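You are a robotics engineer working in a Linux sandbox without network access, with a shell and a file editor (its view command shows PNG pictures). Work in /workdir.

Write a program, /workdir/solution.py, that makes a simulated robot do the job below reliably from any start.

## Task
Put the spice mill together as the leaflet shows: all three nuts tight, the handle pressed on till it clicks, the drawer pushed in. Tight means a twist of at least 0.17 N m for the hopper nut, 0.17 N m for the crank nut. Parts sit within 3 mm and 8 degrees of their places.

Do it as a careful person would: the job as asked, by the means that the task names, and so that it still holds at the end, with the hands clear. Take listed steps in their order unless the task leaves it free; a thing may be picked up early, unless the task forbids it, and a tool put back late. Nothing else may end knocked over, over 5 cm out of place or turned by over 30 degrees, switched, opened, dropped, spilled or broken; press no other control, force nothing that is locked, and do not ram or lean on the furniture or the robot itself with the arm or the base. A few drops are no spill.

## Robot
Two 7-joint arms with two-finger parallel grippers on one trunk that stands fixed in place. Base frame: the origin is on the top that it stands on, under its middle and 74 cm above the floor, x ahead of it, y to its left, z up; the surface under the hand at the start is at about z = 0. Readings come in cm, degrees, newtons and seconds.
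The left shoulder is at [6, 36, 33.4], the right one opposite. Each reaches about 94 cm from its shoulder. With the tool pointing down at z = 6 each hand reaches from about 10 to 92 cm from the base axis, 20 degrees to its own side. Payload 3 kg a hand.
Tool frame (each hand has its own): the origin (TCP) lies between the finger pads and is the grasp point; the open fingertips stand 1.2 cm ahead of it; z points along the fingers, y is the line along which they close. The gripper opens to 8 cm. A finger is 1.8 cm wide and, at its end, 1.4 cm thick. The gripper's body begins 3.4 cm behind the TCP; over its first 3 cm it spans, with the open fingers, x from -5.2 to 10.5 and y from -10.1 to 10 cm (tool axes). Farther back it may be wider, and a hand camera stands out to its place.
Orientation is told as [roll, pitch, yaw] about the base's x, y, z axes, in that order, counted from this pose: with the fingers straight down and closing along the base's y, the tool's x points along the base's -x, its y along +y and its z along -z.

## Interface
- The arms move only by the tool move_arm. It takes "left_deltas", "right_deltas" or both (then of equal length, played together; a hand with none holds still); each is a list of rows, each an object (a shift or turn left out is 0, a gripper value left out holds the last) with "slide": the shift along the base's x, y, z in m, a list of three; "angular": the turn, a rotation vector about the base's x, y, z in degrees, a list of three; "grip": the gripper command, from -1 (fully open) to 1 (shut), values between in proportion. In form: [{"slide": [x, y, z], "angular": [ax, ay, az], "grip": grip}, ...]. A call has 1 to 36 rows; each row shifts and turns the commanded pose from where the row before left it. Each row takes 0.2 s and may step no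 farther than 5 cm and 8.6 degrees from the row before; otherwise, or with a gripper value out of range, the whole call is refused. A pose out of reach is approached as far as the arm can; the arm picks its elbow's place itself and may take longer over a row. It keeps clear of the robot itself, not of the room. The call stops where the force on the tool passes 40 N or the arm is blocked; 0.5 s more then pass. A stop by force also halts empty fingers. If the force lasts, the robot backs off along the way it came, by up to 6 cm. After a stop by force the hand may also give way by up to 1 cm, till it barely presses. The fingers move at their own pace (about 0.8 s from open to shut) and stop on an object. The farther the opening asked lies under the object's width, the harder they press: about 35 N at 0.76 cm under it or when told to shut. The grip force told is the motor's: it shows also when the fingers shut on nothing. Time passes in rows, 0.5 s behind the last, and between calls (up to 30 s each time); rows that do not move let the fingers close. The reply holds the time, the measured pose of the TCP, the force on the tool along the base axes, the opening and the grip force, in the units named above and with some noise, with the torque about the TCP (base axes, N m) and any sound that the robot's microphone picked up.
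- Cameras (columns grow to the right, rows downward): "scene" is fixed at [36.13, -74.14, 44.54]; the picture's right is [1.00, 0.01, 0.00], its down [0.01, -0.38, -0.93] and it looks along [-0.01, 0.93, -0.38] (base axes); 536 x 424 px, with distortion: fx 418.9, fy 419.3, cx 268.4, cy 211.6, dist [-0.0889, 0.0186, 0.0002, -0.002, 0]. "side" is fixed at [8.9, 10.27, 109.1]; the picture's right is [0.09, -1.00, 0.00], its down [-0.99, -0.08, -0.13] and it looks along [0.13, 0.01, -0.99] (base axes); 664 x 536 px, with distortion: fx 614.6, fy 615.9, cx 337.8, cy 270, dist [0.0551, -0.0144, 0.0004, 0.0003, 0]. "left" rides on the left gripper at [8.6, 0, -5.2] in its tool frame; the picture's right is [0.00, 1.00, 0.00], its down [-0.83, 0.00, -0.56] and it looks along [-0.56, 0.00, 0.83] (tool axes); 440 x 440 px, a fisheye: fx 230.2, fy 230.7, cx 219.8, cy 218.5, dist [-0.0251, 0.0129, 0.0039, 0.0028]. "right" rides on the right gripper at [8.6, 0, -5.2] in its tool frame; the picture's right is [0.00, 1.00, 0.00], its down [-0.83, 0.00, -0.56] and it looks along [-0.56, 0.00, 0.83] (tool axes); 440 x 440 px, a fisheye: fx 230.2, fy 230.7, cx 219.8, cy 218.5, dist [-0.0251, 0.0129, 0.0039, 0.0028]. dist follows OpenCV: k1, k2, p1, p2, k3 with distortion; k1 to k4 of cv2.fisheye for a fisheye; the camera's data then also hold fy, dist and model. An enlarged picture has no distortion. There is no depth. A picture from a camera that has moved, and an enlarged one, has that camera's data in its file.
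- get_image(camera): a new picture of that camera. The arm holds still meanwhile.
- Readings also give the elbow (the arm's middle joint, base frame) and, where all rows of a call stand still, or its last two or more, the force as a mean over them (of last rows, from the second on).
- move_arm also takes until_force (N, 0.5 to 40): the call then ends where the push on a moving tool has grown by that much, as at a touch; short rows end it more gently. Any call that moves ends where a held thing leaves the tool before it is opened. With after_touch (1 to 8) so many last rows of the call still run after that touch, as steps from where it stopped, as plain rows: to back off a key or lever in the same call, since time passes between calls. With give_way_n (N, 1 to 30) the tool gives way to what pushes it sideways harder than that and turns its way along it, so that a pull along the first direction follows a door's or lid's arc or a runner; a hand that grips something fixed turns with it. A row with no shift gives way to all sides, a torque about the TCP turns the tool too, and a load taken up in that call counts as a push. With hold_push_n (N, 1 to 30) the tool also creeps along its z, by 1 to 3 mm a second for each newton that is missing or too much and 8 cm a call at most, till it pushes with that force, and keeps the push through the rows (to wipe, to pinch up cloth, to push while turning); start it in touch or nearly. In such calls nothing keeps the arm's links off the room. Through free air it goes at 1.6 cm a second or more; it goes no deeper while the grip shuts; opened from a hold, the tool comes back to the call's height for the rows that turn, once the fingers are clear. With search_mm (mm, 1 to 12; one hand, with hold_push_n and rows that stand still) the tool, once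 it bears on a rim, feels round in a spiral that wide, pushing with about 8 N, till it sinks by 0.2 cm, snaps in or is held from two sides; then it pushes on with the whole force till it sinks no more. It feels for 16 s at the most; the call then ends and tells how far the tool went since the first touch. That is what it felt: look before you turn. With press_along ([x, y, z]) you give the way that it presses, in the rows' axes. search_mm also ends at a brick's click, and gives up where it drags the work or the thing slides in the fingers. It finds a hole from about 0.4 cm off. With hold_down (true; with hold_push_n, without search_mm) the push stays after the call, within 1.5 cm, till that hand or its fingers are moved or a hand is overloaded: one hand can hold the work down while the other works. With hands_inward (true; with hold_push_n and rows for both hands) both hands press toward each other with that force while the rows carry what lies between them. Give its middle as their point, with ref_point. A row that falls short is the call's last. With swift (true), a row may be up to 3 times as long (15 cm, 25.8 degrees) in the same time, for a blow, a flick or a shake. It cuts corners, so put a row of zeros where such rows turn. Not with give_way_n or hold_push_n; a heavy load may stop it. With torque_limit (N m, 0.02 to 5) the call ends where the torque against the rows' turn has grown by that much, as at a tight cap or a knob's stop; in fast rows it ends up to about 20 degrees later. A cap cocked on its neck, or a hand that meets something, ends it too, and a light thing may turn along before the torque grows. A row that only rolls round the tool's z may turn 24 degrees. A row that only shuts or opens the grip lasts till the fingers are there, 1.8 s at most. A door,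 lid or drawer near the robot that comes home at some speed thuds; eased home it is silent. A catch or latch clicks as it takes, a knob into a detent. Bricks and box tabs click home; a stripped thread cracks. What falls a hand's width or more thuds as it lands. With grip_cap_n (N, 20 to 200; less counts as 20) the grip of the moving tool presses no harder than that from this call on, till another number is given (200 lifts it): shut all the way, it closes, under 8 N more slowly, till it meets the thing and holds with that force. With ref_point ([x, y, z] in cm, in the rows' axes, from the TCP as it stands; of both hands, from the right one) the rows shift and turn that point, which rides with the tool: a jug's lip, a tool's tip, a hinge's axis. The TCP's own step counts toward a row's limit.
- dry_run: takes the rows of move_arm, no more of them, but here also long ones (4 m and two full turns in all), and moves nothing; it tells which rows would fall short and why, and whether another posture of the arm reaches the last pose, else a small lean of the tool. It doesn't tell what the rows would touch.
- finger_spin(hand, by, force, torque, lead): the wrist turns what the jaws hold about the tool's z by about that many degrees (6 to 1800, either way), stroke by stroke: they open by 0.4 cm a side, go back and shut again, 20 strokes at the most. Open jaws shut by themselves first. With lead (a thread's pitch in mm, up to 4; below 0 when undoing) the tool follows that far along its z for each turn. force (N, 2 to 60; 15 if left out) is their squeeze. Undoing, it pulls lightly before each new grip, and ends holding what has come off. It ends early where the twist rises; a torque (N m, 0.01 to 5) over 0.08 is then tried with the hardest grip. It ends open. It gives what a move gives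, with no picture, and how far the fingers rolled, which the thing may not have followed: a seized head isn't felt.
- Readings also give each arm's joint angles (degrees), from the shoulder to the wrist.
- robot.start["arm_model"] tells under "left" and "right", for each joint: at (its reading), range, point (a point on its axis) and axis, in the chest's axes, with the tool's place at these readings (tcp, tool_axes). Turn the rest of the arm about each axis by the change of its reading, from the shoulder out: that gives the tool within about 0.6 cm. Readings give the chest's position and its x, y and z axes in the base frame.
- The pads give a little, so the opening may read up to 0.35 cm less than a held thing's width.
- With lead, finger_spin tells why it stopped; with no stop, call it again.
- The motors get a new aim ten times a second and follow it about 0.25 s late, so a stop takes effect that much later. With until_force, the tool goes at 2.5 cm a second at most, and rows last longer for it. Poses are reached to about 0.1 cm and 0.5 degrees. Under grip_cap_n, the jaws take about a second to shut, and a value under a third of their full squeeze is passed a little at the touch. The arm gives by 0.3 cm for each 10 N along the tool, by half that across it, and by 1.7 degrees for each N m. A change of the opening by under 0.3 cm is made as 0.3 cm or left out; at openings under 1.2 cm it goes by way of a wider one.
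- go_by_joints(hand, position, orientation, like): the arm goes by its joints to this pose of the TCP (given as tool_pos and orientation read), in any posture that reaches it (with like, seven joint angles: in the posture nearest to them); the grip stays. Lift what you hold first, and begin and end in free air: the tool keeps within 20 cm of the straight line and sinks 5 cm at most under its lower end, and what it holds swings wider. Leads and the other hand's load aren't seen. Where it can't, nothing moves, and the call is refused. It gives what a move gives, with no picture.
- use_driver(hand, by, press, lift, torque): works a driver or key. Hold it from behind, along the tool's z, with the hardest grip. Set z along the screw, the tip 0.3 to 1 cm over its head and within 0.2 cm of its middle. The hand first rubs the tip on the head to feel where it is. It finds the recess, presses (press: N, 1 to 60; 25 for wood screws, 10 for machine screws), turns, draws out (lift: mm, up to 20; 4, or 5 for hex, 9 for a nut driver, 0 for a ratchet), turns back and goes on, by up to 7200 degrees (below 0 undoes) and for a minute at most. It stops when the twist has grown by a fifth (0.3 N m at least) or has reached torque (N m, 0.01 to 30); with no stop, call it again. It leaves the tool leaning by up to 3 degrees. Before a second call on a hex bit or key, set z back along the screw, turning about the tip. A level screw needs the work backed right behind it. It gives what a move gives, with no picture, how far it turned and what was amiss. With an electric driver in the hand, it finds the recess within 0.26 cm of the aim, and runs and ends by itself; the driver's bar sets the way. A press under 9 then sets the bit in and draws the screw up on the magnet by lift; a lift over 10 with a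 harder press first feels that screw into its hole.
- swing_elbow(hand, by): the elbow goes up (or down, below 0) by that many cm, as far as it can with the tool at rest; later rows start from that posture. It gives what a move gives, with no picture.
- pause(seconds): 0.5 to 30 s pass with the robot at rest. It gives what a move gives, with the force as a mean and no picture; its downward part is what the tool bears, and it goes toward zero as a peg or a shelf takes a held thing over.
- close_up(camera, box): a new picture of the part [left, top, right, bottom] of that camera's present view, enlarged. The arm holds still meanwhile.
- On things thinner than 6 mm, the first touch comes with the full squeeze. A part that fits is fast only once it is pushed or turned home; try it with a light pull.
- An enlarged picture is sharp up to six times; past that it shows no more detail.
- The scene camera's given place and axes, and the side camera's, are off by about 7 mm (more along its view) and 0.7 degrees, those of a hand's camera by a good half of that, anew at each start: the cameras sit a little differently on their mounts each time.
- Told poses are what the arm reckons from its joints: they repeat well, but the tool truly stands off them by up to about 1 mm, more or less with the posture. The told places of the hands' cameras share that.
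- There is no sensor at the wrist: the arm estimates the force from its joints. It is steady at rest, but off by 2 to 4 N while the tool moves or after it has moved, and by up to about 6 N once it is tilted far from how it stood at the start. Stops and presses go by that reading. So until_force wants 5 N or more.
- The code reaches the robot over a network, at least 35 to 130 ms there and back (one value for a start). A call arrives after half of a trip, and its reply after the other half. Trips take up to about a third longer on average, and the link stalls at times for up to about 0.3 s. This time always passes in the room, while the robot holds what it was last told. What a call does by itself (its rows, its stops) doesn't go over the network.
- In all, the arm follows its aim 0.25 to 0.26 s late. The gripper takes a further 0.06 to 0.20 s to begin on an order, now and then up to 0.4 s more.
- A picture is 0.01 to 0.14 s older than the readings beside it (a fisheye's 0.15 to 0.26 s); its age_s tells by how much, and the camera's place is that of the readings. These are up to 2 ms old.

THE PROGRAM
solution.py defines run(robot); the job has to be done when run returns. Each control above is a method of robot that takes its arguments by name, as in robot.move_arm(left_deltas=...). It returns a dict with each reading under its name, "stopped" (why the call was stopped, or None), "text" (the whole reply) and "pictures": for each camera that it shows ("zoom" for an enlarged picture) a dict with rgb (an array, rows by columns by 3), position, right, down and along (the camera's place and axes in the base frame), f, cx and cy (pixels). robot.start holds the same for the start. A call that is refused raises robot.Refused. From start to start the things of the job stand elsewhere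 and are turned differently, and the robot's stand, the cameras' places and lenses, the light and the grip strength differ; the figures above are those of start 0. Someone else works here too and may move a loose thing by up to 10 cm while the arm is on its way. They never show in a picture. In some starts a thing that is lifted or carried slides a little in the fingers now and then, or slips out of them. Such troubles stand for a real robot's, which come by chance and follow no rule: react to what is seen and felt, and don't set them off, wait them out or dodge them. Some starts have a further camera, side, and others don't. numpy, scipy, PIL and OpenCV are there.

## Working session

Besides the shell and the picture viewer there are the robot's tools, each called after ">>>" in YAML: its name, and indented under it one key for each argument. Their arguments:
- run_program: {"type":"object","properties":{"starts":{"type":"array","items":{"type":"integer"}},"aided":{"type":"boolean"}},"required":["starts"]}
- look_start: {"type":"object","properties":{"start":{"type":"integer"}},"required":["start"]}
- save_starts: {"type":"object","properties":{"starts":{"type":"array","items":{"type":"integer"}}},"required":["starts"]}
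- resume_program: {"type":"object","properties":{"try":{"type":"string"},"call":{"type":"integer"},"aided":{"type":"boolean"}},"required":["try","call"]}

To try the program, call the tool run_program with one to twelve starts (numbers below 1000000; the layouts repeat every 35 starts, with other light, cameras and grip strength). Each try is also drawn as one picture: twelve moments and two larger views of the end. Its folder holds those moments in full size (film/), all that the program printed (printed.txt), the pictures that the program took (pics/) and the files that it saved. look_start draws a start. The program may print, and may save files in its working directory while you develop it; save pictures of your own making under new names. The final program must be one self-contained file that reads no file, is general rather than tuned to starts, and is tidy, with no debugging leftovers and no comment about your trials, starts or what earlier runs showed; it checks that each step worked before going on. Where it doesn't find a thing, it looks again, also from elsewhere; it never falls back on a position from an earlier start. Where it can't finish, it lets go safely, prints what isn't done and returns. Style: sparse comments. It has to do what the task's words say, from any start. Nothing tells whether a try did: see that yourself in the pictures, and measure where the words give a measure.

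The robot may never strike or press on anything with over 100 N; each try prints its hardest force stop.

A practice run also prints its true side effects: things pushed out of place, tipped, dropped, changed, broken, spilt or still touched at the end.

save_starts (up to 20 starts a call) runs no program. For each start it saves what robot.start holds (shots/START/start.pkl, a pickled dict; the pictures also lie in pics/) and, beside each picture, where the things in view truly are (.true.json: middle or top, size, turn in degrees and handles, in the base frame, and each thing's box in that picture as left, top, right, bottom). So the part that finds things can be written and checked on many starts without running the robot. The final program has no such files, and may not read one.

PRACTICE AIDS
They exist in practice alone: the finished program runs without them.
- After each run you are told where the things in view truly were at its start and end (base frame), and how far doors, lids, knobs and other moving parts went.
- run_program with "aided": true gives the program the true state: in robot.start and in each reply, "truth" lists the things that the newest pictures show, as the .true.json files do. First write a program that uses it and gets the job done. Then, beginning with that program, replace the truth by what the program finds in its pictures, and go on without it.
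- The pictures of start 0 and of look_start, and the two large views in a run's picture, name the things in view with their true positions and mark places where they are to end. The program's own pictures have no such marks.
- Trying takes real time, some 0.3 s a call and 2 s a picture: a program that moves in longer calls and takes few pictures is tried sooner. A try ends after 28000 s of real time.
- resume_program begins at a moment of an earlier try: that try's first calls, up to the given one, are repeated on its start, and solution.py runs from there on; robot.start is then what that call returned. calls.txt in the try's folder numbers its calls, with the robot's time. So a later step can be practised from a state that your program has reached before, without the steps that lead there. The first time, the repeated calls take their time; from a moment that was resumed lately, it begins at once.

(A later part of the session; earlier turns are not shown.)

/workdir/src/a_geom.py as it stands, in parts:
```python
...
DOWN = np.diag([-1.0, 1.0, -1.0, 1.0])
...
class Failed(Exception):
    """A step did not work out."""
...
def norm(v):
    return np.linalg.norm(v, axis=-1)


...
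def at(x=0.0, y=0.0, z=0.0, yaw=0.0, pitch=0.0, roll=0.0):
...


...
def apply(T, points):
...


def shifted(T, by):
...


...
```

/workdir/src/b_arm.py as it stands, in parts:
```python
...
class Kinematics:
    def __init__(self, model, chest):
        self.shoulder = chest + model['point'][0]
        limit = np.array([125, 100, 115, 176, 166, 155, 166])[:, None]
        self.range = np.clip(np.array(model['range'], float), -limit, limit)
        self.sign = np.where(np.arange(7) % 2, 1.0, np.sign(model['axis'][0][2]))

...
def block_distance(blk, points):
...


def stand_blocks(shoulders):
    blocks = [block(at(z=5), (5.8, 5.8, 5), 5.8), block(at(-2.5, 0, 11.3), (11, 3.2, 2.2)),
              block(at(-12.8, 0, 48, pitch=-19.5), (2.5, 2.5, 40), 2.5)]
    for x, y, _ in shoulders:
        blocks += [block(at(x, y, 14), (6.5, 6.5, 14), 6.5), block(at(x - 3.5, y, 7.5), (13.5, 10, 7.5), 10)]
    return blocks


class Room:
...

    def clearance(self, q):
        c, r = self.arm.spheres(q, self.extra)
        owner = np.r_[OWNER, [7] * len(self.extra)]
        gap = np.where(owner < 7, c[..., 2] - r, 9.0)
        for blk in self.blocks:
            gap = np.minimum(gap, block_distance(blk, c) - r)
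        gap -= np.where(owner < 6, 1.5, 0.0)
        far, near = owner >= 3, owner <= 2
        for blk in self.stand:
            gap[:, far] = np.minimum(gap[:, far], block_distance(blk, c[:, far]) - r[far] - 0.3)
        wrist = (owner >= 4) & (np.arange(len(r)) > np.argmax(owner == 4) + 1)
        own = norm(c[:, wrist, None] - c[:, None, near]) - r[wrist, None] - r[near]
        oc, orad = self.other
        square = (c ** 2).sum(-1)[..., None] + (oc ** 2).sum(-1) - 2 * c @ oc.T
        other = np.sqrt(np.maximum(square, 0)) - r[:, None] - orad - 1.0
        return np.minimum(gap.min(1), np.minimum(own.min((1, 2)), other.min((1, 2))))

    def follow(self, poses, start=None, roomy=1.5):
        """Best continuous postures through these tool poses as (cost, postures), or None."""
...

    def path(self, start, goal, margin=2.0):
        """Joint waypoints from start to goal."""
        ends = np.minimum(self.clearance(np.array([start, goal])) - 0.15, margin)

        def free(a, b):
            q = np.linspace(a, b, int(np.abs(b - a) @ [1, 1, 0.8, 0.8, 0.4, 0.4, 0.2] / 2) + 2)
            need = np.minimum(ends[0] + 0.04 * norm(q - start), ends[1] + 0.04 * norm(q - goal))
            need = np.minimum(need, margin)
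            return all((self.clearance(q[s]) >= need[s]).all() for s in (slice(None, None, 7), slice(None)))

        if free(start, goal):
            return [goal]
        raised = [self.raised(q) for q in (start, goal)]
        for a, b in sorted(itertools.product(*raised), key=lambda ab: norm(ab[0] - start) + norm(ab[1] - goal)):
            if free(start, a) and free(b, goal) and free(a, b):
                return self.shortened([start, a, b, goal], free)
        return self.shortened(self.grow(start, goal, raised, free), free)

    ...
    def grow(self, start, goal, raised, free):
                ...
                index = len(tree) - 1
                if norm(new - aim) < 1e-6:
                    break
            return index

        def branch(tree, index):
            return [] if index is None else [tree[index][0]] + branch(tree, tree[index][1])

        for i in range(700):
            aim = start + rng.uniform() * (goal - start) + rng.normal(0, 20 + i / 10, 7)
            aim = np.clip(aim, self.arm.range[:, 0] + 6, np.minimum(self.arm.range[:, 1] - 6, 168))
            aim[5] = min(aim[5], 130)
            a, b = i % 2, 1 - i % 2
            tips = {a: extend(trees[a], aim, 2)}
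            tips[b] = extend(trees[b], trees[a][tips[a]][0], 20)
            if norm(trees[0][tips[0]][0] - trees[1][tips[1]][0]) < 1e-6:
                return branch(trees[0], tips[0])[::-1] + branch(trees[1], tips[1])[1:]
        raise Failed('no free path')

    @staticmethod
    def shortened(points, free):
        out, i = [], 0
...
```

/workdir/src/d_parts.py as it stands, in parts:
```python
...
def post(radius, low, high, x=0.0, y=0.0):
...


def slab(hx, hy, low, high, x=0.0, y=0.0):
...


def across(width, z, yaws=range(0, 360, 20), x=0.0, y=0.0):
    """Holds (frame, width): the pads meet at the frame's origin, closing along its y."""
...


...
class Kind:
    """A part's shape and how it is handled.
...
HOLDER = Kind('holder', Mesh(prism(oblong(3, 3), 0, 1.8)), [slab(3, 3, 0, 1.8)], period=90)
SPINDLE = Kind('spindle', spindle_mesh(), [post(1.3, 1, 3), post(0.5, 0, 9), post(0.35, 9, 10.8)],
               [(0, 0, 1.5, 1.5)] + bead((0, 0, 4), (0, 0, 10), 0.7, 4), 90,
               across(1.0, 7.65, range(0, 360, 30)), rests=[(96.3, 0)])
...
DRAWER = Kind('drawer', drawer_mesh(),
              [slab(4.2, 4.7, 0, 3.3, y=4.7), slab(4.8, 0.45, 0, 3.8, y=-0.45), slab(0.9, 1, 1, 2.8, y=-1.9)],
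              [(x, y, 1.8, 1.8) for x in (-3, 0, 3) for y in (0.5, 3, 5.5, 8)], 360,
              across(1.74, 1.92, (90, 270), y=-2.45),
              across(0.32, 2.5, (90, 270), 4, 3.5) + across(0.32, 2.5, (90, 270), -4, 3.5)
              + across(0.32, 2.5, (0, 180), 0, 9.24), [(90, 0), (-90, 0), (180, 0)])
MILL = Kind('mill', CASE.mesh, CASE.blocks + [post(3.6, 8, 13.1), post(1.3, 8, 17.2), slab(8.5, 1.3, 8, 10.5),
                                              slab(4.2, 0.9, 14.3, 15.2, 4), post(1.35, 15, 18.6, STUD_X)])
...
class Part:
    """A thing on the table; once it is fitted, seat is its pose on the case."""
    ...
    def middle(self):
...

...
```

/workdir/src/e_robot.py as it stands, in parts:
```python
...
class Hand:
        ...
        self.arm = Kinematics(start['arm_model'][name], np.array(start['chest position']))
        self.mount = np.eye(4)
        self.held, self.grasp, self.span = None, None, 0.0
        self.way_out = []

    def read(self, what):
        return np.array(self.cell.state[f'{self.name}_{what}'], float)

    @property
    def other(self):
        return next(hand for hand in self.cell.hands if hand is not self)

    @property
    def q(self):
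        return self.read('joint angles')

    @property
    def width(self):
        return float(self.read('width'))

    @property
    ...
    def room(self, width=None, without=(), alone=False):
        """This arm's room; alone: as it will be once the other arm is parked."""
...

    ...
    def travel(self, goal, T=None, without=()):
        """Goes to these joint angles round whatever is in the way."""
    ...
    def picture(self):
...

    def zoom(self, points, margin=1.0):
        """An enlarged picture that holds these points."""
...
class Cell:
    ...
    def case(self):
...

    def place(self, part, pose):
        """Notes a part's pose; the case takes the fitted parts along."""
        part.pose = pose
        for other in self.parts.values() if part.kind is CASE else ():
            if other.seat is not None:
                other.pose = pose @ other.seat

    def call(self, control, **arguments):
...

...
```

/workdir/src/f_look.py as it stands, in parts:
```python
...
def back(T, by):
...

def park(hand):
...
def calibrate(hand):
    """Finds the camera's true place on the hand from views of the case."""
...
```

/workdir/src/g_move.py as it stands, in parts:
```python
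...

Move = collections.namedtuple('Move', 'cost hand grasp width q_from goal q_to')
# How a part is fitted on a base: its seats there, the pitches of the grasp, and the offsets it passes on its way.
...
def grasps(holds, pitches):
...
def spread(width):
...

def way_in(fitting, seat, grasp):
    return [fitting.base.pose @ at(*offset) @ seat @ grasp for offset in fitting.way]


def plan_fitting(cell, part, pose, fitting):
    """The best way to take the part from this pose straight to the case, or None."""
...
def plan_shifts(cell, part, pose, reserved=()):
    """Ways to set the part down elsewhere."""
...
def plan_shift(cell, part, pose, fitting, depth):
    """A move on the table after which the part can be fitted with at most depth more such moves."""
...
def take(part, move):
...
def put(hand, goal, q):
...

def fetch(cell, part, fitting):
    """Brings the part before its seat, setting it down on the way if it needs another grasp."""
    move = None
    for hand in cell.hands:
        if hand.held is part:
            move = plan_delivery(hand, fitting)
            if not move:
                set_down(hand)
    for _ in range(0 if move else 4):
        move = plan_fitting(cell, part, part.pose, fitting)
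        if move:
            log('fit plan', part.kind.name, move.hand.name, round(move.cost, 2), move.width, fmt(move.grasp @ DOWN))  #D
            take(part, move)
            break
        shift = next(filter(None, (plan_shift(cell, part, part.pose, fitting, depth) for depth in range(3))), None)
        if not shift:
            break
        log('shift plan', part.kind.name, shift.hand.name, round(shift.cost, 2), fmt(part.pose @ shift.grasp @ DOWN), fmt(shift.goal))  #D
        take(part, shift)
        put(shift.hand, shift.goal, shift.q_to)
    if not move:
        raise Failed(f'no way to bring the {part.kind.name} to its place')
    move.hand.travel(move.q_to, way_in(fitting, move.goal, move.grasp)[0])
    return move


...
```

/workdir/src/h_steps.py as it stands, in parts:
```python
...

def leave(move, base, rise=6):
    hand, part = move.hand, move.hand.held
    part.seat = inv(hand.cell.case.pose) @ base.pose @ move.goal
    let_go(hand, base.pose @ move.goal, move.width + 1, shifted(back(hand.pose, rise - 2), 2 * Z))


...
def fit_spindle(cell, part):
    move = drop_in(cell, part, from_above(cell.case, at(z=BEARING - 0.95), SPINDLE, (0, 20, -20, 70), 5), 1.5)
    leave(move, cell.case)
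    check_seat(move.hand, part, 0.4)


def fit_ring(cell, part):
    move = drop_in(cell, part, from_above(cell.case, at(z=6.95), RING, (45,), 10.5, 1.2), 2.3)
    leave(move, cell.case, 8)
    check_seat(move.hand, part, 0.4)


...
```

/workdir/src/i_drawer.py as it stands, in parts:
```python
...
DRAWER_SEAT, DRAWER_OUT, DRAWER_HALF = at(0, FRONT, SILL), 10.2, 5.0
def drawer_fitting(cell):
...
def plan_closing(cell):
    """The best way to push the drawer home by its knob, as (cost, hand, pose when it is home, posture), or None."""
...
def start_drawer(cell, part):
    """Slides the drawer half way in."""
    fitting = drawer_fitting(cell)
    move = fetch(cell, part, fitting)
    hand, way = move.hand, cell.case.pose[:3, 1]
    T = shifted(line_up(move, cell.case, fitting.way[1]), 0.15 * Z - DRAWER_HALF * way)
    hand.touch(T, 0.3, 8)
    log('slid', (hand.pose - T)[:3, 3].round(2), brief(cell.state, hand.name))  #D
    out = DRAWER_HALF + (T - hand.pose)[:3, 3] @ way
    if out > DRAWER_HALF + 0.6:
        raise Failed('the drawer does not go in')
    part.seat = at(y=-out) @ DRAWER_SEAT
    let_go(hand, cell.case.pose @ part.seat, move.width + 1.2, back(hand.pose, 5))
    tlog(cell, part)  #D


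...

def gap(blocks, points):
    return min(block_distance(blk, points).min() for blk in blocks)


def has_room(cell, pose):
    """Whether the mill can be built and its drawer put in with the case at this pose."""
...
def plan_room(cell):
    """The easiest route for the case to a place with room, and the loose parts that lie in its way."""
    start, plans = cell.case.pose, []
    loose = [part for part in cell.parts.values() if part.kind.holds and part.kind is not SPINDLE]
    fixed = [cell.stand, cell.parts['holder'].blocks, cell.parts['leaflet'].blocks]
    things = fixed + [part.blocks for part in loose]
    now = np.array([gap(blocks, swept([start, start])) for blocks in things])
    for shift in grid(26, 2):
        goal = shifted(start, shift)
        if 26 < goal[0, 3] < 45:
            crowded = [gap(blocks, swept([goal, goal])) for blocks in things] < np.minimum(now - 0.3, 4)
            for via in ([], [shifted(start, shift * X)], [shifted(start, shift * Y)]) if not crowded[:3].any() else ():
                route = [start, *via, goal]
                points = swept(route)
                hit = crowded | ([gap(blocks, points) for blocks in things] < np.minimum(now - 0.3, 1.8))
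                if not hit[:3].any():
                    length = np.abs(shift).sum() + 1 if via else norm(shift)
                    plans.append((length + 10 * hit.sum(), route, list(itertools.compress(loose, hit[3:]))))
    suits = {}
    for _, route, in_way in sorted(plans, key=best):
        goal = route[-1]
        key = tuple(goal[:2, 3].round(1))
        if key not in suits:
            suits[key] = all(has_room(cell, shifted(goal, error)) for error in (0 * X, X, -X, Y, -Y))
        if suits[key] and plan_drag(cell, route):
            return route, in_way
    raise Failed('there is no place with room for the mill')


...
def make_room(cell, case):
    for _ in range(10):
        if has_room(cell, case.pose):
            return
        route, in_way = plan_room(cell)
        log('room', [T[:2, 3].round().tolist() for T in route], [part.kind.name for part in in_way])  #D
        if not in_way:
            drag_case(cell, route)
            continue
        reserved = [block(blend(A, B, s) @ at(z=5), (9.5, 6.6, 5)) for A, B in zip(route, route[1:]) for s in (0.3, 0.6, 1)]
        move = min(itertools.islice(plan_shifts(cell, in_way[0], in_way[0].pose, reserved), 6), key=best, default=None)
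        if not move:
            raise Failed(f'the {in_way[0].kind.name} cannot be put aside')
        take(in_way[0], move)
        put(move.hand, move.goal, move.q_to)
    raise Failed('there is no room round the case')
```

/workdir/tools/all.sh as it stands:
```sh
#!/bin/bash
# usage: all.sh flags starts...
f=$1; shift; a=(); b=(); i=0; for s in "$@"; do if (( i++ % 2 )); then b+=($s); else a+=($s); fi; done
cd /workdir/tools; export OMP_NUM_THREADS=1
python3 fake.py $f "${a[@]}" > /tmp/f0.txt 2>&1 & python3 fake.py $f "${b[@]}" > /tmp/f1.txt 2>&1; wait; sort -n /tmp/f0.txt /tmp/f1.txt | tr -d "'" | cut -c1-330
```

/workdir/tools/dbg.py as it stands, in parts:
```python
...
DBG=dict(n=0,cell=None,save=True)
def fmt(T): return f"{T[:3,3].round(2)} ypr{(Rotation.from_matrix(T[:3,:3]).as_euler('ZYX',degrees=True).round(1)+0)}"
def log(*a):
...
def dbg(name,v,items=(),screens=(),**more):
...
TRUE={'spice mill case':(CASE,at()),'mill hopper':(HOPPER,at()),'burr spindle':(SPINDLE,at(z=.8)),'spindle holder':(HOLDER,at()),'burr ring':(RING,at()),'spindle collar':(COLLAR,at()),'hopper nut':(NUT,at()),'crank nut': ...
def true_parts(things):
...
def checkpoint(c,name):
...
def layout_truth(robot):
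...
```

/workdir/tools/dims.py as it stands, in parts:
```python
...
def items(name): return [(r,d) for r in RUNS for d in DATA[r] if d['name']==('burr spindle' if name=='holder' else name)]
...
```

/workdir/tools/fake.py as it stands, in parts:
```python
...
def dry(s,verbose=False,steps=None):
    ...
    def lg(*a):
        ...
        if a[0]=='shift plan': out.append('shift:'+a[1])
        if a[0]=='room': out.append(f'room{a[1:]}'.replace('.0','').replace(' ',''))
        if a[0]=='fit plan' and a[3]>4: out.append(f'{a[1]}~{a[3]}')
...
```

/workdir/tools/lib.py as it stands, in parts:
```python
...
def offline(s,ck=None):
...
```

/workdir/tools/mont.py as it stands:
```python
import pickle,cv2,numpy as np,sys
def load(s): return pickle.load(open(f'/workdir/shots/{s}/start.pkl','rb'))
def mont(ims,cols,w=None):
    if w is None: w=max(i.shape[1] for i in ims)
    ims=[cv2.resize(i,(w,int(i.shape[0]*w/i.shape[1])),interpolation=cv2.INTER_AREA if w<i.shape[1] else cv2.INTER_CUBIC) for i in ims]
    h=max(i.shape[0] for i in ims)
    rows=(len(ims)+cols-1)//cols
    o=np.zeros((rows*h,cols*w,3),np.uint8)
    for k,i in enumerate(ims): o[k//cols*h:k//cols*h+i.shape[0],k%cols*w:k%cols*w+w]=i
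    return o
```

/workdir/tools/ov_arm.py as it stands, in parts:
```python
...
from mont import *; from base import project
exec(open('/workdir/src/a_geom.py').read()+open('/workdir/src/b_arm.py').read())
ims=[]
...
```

```bash
cd /workdir; python3 - <<'E'
import re
def sub(f,a,b,n=1):
    s=open(f).read(); assert s.count(a)>=1,(f,a); assert n==0 or s.count(a)==n,(f,a,s.count(a)); open(f,'w').write(s.replace(a,b))
open('tools/ed.py','w').write('''def sub(f,a,b,n=1):
    f='/workdir/src/'+f if '/' not in f else f
    s=open(f).read(); assert s.count(a)>=1,('missing',f,a); assert n==0 or s.count(a)==n,('count',f,a,s.count(a)); open(f,'w').write(s.replace(a,b))
''')
sub('src/b_arm.py',"limit = np.array([125, 100, 115, 176, 166, 155, 166])","limit = np.array([125, 100, 115, 176, 142, 155, 166])")
sub('src/b_arm.py','''    def path(self, start, goal, margin=2.0):
        """Joint waypoints from start to goal."""
        ends = np.minimum(self.clearance(np.array([start, goal])) - 0.15, margin)

        def free(a, b):
            q = np.linspace(a, b, int(np.abs(b - a) @ [1, 1, 0.8, 0.8, 0.4, 0.4, 0.2] / 2) + 2)
            need = np.minimum(ends[0] + 0.04 * norm(q - start), ends[1] + 0.04 * norm(q - goal))
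            need = np.minimum(need, margin)
''','''    def path(self, start, goal):
        """Joint waypoints from start to goal."""
        for margin in (2.0, 1.0, 0.4):
            points = self.path_with(start, goal, margin)
            if points:
                return points
        raise Failed('no free path')

    def path_with(self, start, goal, margin):
        ends = np.minimum(self.clearance(np.array([start, goal])) - 0.15, margin)

        def free(a, b):
            q = np.linspace(a, b, int(np.abs(b - a) @ [1, 1, 0.8, 0.8, 0.4, 0.4, 0.2] / 2) + 2)
            need = np.minimum(ends[0] + margin / 50 * norm(q - start), ends[1] + margin / 50 * norm(q - goal))
            need = np.minimum(need, margin)
''')
sub('src/b_arm.py',"for i in range(700):","for i in range(500):")
sub('src/b_arm.py',"""[1:]
        raise Failed('no free path')

    @static""","""[1:]
        return []

    @static""")
sub('src/g_move.py','''def way_in(fitting, seat, grasp):
    return [fitting.base.pose @ at(*offset) @ seat @ grasp for offset in fitting.way]
''','''def retreat(T):
    return shifted(back(T, 5), 2 * Z)


def way_in(fitting, seat, grasp):
    poses = [fitting.base.pose @ at(*offset) @ seat @ grasp for offset in fitting.way]
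    return poses + [retreat(poses[-1])]
''')
sub('src/h_steps.py','''def leave(move, base, rise=6):''','''def leave(move, base):''')
sub('src/h_steps.py','''move.width + 1, shifted(back(hand.pose, rise - 2), 2 * Z))''','''move.width + 1, retreat(hand.pose))''')
sub('src/h_steps.py','''leave(move, cell.case, 8)''','''leave(move, cell.case)''')
sub('src/i_drawer.py','''move.width + 1.2, back(hand.pose, 5))''','''move.width + 1.2, retreat(hand.pose))''')
sub('src/g_move.py','''def fetch(cell, part, fitting):''','''def put_aside(cell, part, reserved):
    """Takes a loose part out of the reserved blocks; tells whether there was a way."""
    move = min(itertools.islice(plan_shifts(cell, part, part.pose, reserved), 6), key=best, default=None)
    if move:
        log('aside', part.kind.name, fmt(move.goal))  #D
        take(part, move)
        put(move.hand, move.goal, move.q_to)
    return bool(move)


def fetch(cell, part, fitting):''')
s=open('src/g_move.py').read()
a=s.index("    for _ in range(0 if move else 4):"); b=s.index("    if not move:\n        raise Failed(f'no way to bring")
s=s[:a]+'''    for _ in range(0 if move else 6):
        move = plan_fitting(cell, part, part.pose, fitting)
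        if move:
            log('fit plan', part.kind.name, move.hand.name, round(move.cost, 2), move.width, fmt(move.grasp @ DOWN))  #D
            take(part, move)
            break
        shift = next(filter(None, (plan_shift(cell, part, part.pose, fitting, depth) for depth in range(3))), None)
        if shift:
            log('shift plan', part.kind.name, shift.hand.name, round(shift.cost, 2), fmt(part.pose @ shift.grasp @ DOWN), fmt(shift.goal))  #D
            take(part, shift)
            put(shift.hand, shift.goal, shift.q_to)
            continue
        neighbours = sorted((gap(other.blocks, part.points), i) for i, other in enumerate(cell.loose) if other is not part)
        if not any(put_aside(cell, cell.loose[i], [post(8, 0, 5, *part.middle[:2])]) for d, i in neighbours if d < 12):
            break
'''+s[b:]
open('src/g_move.py','w').write(s)
sub('src/i_drawer.py','''def gap(blocks, points):
    return min(block_distance(blk, points).min() for blk in blocks)


''','')
sub('src/b_arm.py','''def stand_blocks(''','''def gap(blocks, points):
    return min(block_distance(blk, points).min() for blk in blocks)


def stand_blocks(''')
s=open('src/b_arm.py').read()
a=s.index('    def clearance'); b=s.index('    def path(self')
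s=s[:a]+re.sub(r'\bgap\b','clear',s[a:b])+s[b:]
open('src/b_arm.py','w').write(s)
sub('src/e_robot.py','''    def place(self, part, pose):''','''    @property
    def loose(self):
        return [part for part in self.parts.values() if part.kind.holds and part.seat is None]

    def place(self, part, pose):''')
sub('src/i_drawer.py',"[part for part in cell.parts.values() if part.kind.holds and part.kind is not SPINDLE]","[part for part in cell.loose if part.kind is not SPINDLE]")
sub('src/i_drawer.py','''        move = min(itertools.islice(plan_shifts(cell, in_way[0], in_way[0].pose, reserved), 6), key=best, default=None)
        if not move:
            raise Failed(f'the {in_way[0].kind.name} cannot be put aside')
        take(in_way[0], move)
        put(move.hand, move.goal, move.q_to)
''','''        if not any(put_aside(cell, part, reserved) for part in in_way):
            raise Failed(f'the {in_way[0].kind.name} cannot be put aside')
''')
sub('tools/fake.py',"        if a[0]=='room':","        if a[0]=='aside': out.append('aside:'+a[1])\n        if a[0]=='room':")
E
time tools/all.sh -x 2 9 11 29 31 32 16 8
```

```text
2 ok ["room([[39,19],[27,19],[27,17]],[hoppernut])", aside:hopper nut, room([[39,19],[27,19],[27,17]],[]), shift:hopper, shift:hopper nut, shift:crank, shift:crank nut, shift:drawer]  46s 3730deg
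8 ok [room([[34,8],[34,10]],[]), shift:hopper nut, shift:crank]  23s 3066deg
9 ok [shift:hopper nut, shift:handle, drawer~4.45]  21s 3427deg
11 FAIL room round the case: there is no place with room for the mill []  8s 0deg
16 FAIL crank nut tight: no way to bring the crank nut to its place ["room([[21,-10],[27,-18]],[hoppernut])", aside:hopper nut, room([[21,-10],[27,-18]],[]), shift:hopper nut, shift:crank]  28s 1752deg
29 ok ["room([[17,18],[33,4]],[hoppernut,drawer])", aside:hopper nut, "room([[17,18],[33,4]],[drawer])", aside:drawer, room([[17,18],[33,4]],[]), shift:crank nut]  39s 3704deg
31 ok [hopper nut~4.86, shift:crank, shift:handle, drawer~6.03]  22s 3689deg
32 ok [aside:drawer]  17s 3394deg
real	1m45.212s
user	3m22.781s
sys	0m0.603s
```

```bash
cd /workdir/tools; cat > t_room.py <<'E'
from lib import *
s=int(sys.argv[1]); c=offline(s); C=c.case.pose; print(fmt(C), 'holder',fmt(c.parts['holder'].pose),'leaf',fmt(c.parts['leaflet'].pose))
def cost(cell,pose):
    lane = np.concatenate([apply(pose @ at(y=-out) @ DRAWER_SEAT, DRAWER.mesh.points) for out in (3, 7, DRAWER_OUT)])
    if gap(cell.stand + cell.parts['holder'].blocks + cell.parts['leaflet'].blocks, lane) < 3: return '  --- '
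    parts = cell.parts
    cell.parts = {'case': Part(MILL, pose), 'drawer': Part(DRAWER), 'holder': parts['holder'], 'leaflet': parts['leaflet']}
    fitting = drawer_fitting(cell)
    plans = [hand.room(spread(width), alone=True).follow(way_in(fitting, DRAWER_SEAT, grasp)) for hand in cell.hands for grasp, width in grasps(DRAWER.holds, fitting.pitches)]
    cs=sorted(p[0] for p in plans if p); cl=plan_closing(cell) if cs else None
    cell.parts=parts
    return f'{cs[1] if len(cs)>1 else 9.9:4.1f}{"c" if cl else " "} '
for dx in range(12,-5,-4):
    print(f'{C[0,3]+dx:5.1f}',''.join(cost(c,shifted(C,(dx,dy,0))) for dy in range(16,-17,-4)))
E
OMP_NUM_THREADS=1 python3 t_room.py 11
```

```text
[26.7 -1.1  0. ] ypr[-65.   0.   0.] holder [42.1  4.6  0. ] ypr[-112.    0.    0.] leaf [50.6  -2.73  0.  ] ypr[-91.   0.   0.]
 38.7   ---   ---   ---   ---   ---  0.6c  2.0c  9.9c  9.9  
 34.7  4.0c   ---   ---  0.4c  2.0c  1.3c  9.9c  9.9   9.9  
 30.7  9.9   9.9   9.9   9.9   9.9   2.2c  9.9   9.9   9.9  
 26.7  9.9   9.9   9.9   9.9   9.9   9.9   9.9   9.9    --- 
 22.7  9.9    ---   ---   ---   ---  9.9   9.9    ---   --- 
```

```bash
cd /workdir/tools; python3 - <<'E'
from ed import sub
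sub('d_parts.py','''              across(1.74, 1.92, (90, 270), y=-2.45),
              across(0.32, 2.5, (90, 270), 4, 3.5) + across(0.32, 2.5, (90, 270), -4, 3.5)
              + across(0.32, 2.5, (0, 180), 0, 9.24), [(90, 0), (-90, 0), (180, 0)])''','''              across(1.74, 1.92, (90, 270), y=-2.45) + across(0.32, 2.3, (90, 270), 4, 1.8)
              + across(0.32, 2.3, (90, 270), -4, 1.8), across(0.32, 2.3, (0, 180), 0, 9.24), [(90, 0), (-90, 0), (180, 0)])''')
sub('g_move.py','''        if move:
            log('fit plan', part.kind.name, move.hand.name, round(move.cost, 2), move.width, fmt(move.grasp @ DOWN))  #D
            take(part, move)
            break
        shift = next(filter(None, (plan_shift(cell, part, part.pose, fitting, depth) for depth in range(3))), None)
        if shift:''','''        shifts = (plan_shift(cell, part, part.pose, fitting, depth) for depth in range(1 if move else 3))
        shift = None if move and move.cost < AWKWARD else next(filter(None, shifts), None)
        if move and not (shift and shift.cost < move.cost):
            log('fit plan', part.kind.name, move.hand.name, round(move.cost, 2), move.width, fmt(move.grasp @ DOWN))  #D
            take(part, move)
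            break
        move = None
        if shift:''')
sub('g_move.py',"Move = collections","AWKWARD = 3.5\nMove = collections")
E
OMP_NUM_THREADS=1 python3 t_room.py 11
```

```text
[26.7 -1.1  0. ] ypr[-65.   0.   0.] holder [42.1  4.6  0. ] ypr[-112.    0.    0.] leaf [50.6  -2.73  0.  ] ypr[-91.   0.   0.]
 38.7   ---   ---   ---   ---   ---  0.6c  1.1c  1.2c  1.4c 
 34.7  1.0c   ---   ---  0.4c  0.9c  1.3c  1.0c  1.5c  5.6  
 30.7  1.3   3.6   1.4c  1.6c  1.6c  1.6c  1.6   4.9c  9.9  
 26.7  2.0   9.9   1.9   2.2   9.9   4.1   1.9   9.9    --- 
 22.7  9.9    ---   ---   ---   ---  6.7   9.9    ---   --- 
```

```bash
cd /workdir; cat > tools/x_2.py <<'E'
LOOKS=[(38,20),(38,46),(28,6),(50,32)]
def survey(c):
    c.model={k:c.robot.start[k] for k in('arm_model','chest position')}
    truth=true_parts(layout_truth(c.robot))
    c.parts={'u':Part(Kind('u',HOLDER.mesh,[slab(100,100,0,12),slab(30,100,0,27,x=76),slab(5,100,0,150,x=78)]),at())}
    for h in c.hands: park(h)
    pts=[(h,x,y*np.sign(h.arm.shoulder[1])) for h in c.hands for x,y in LOOKS]
    near={n:min(pts,key=lambda p:norm(t.middle[:2]-(p[1]-5,p[2]))) for n,t in truth.items()}
    for p in pts:
        h,x,y=p; park(h.other); room=h.room()
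        plans=[(room.follow([T]),T,yaw) for yaw in (0,-30,30) for T in [at(x,y,36,yaw,15)@DOWN]]
        plans=[(pl[0]+abs(yaw)/60,pl[1][0],T) for pl,T,yaw in plans if pl]
        if not plans: log('no lookout',x,y); continue
        _,q,T=min(plans,key=best); h.travel(q,T)
        dbg('wide',h.picture(),tool=h.pose,w=h.width,hand=h.name,qs=[g.q for g in c.hands])
        for n,t in truth.items():
            if near[n] is p and n not in('leaflet','holder'): dbg('far '+n,h.zoom(t.points,3),[(t.kind.mesh,t.pose)],tool=h.pose,w=h.width,kind=t.kind.name)
    c.parts=truth
    for h in c.hands: calibrate(h)
    checkpoint(c,'cal')
def find_again(c,part):
    for h in c.hands:
        if not h.held: park(h)
    th=[]
    for cam in ('scene','left','right'):
        c.call('get_image',camera=cam); th+=DBG['truth']
    for p in (c.case,part):
        ts=[t for t in th if TRUE.get(t['name'],(0,))[0] is p.kind]
        if not ts or any(h.held is p for h in c.hands) or p.seat is not None: continue
        t=min(ts,key=lambda t:norm(p.middle-t['centre'])); log('REFOUND',t,'thought',p.middle.round(1))
        if t['foot_top_z'][0]<1: c.place(p,at(*t['centre'][:2],0,t['yaw'])@TRUE[t['name']][1])
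E
python3 tools/build.py tools/x_2.py; (cd tools; nohup ./all.sh -x $(seq 0 34) > /tmp/all35.txt 2>&1 &)
```

```text
1998 lines
```

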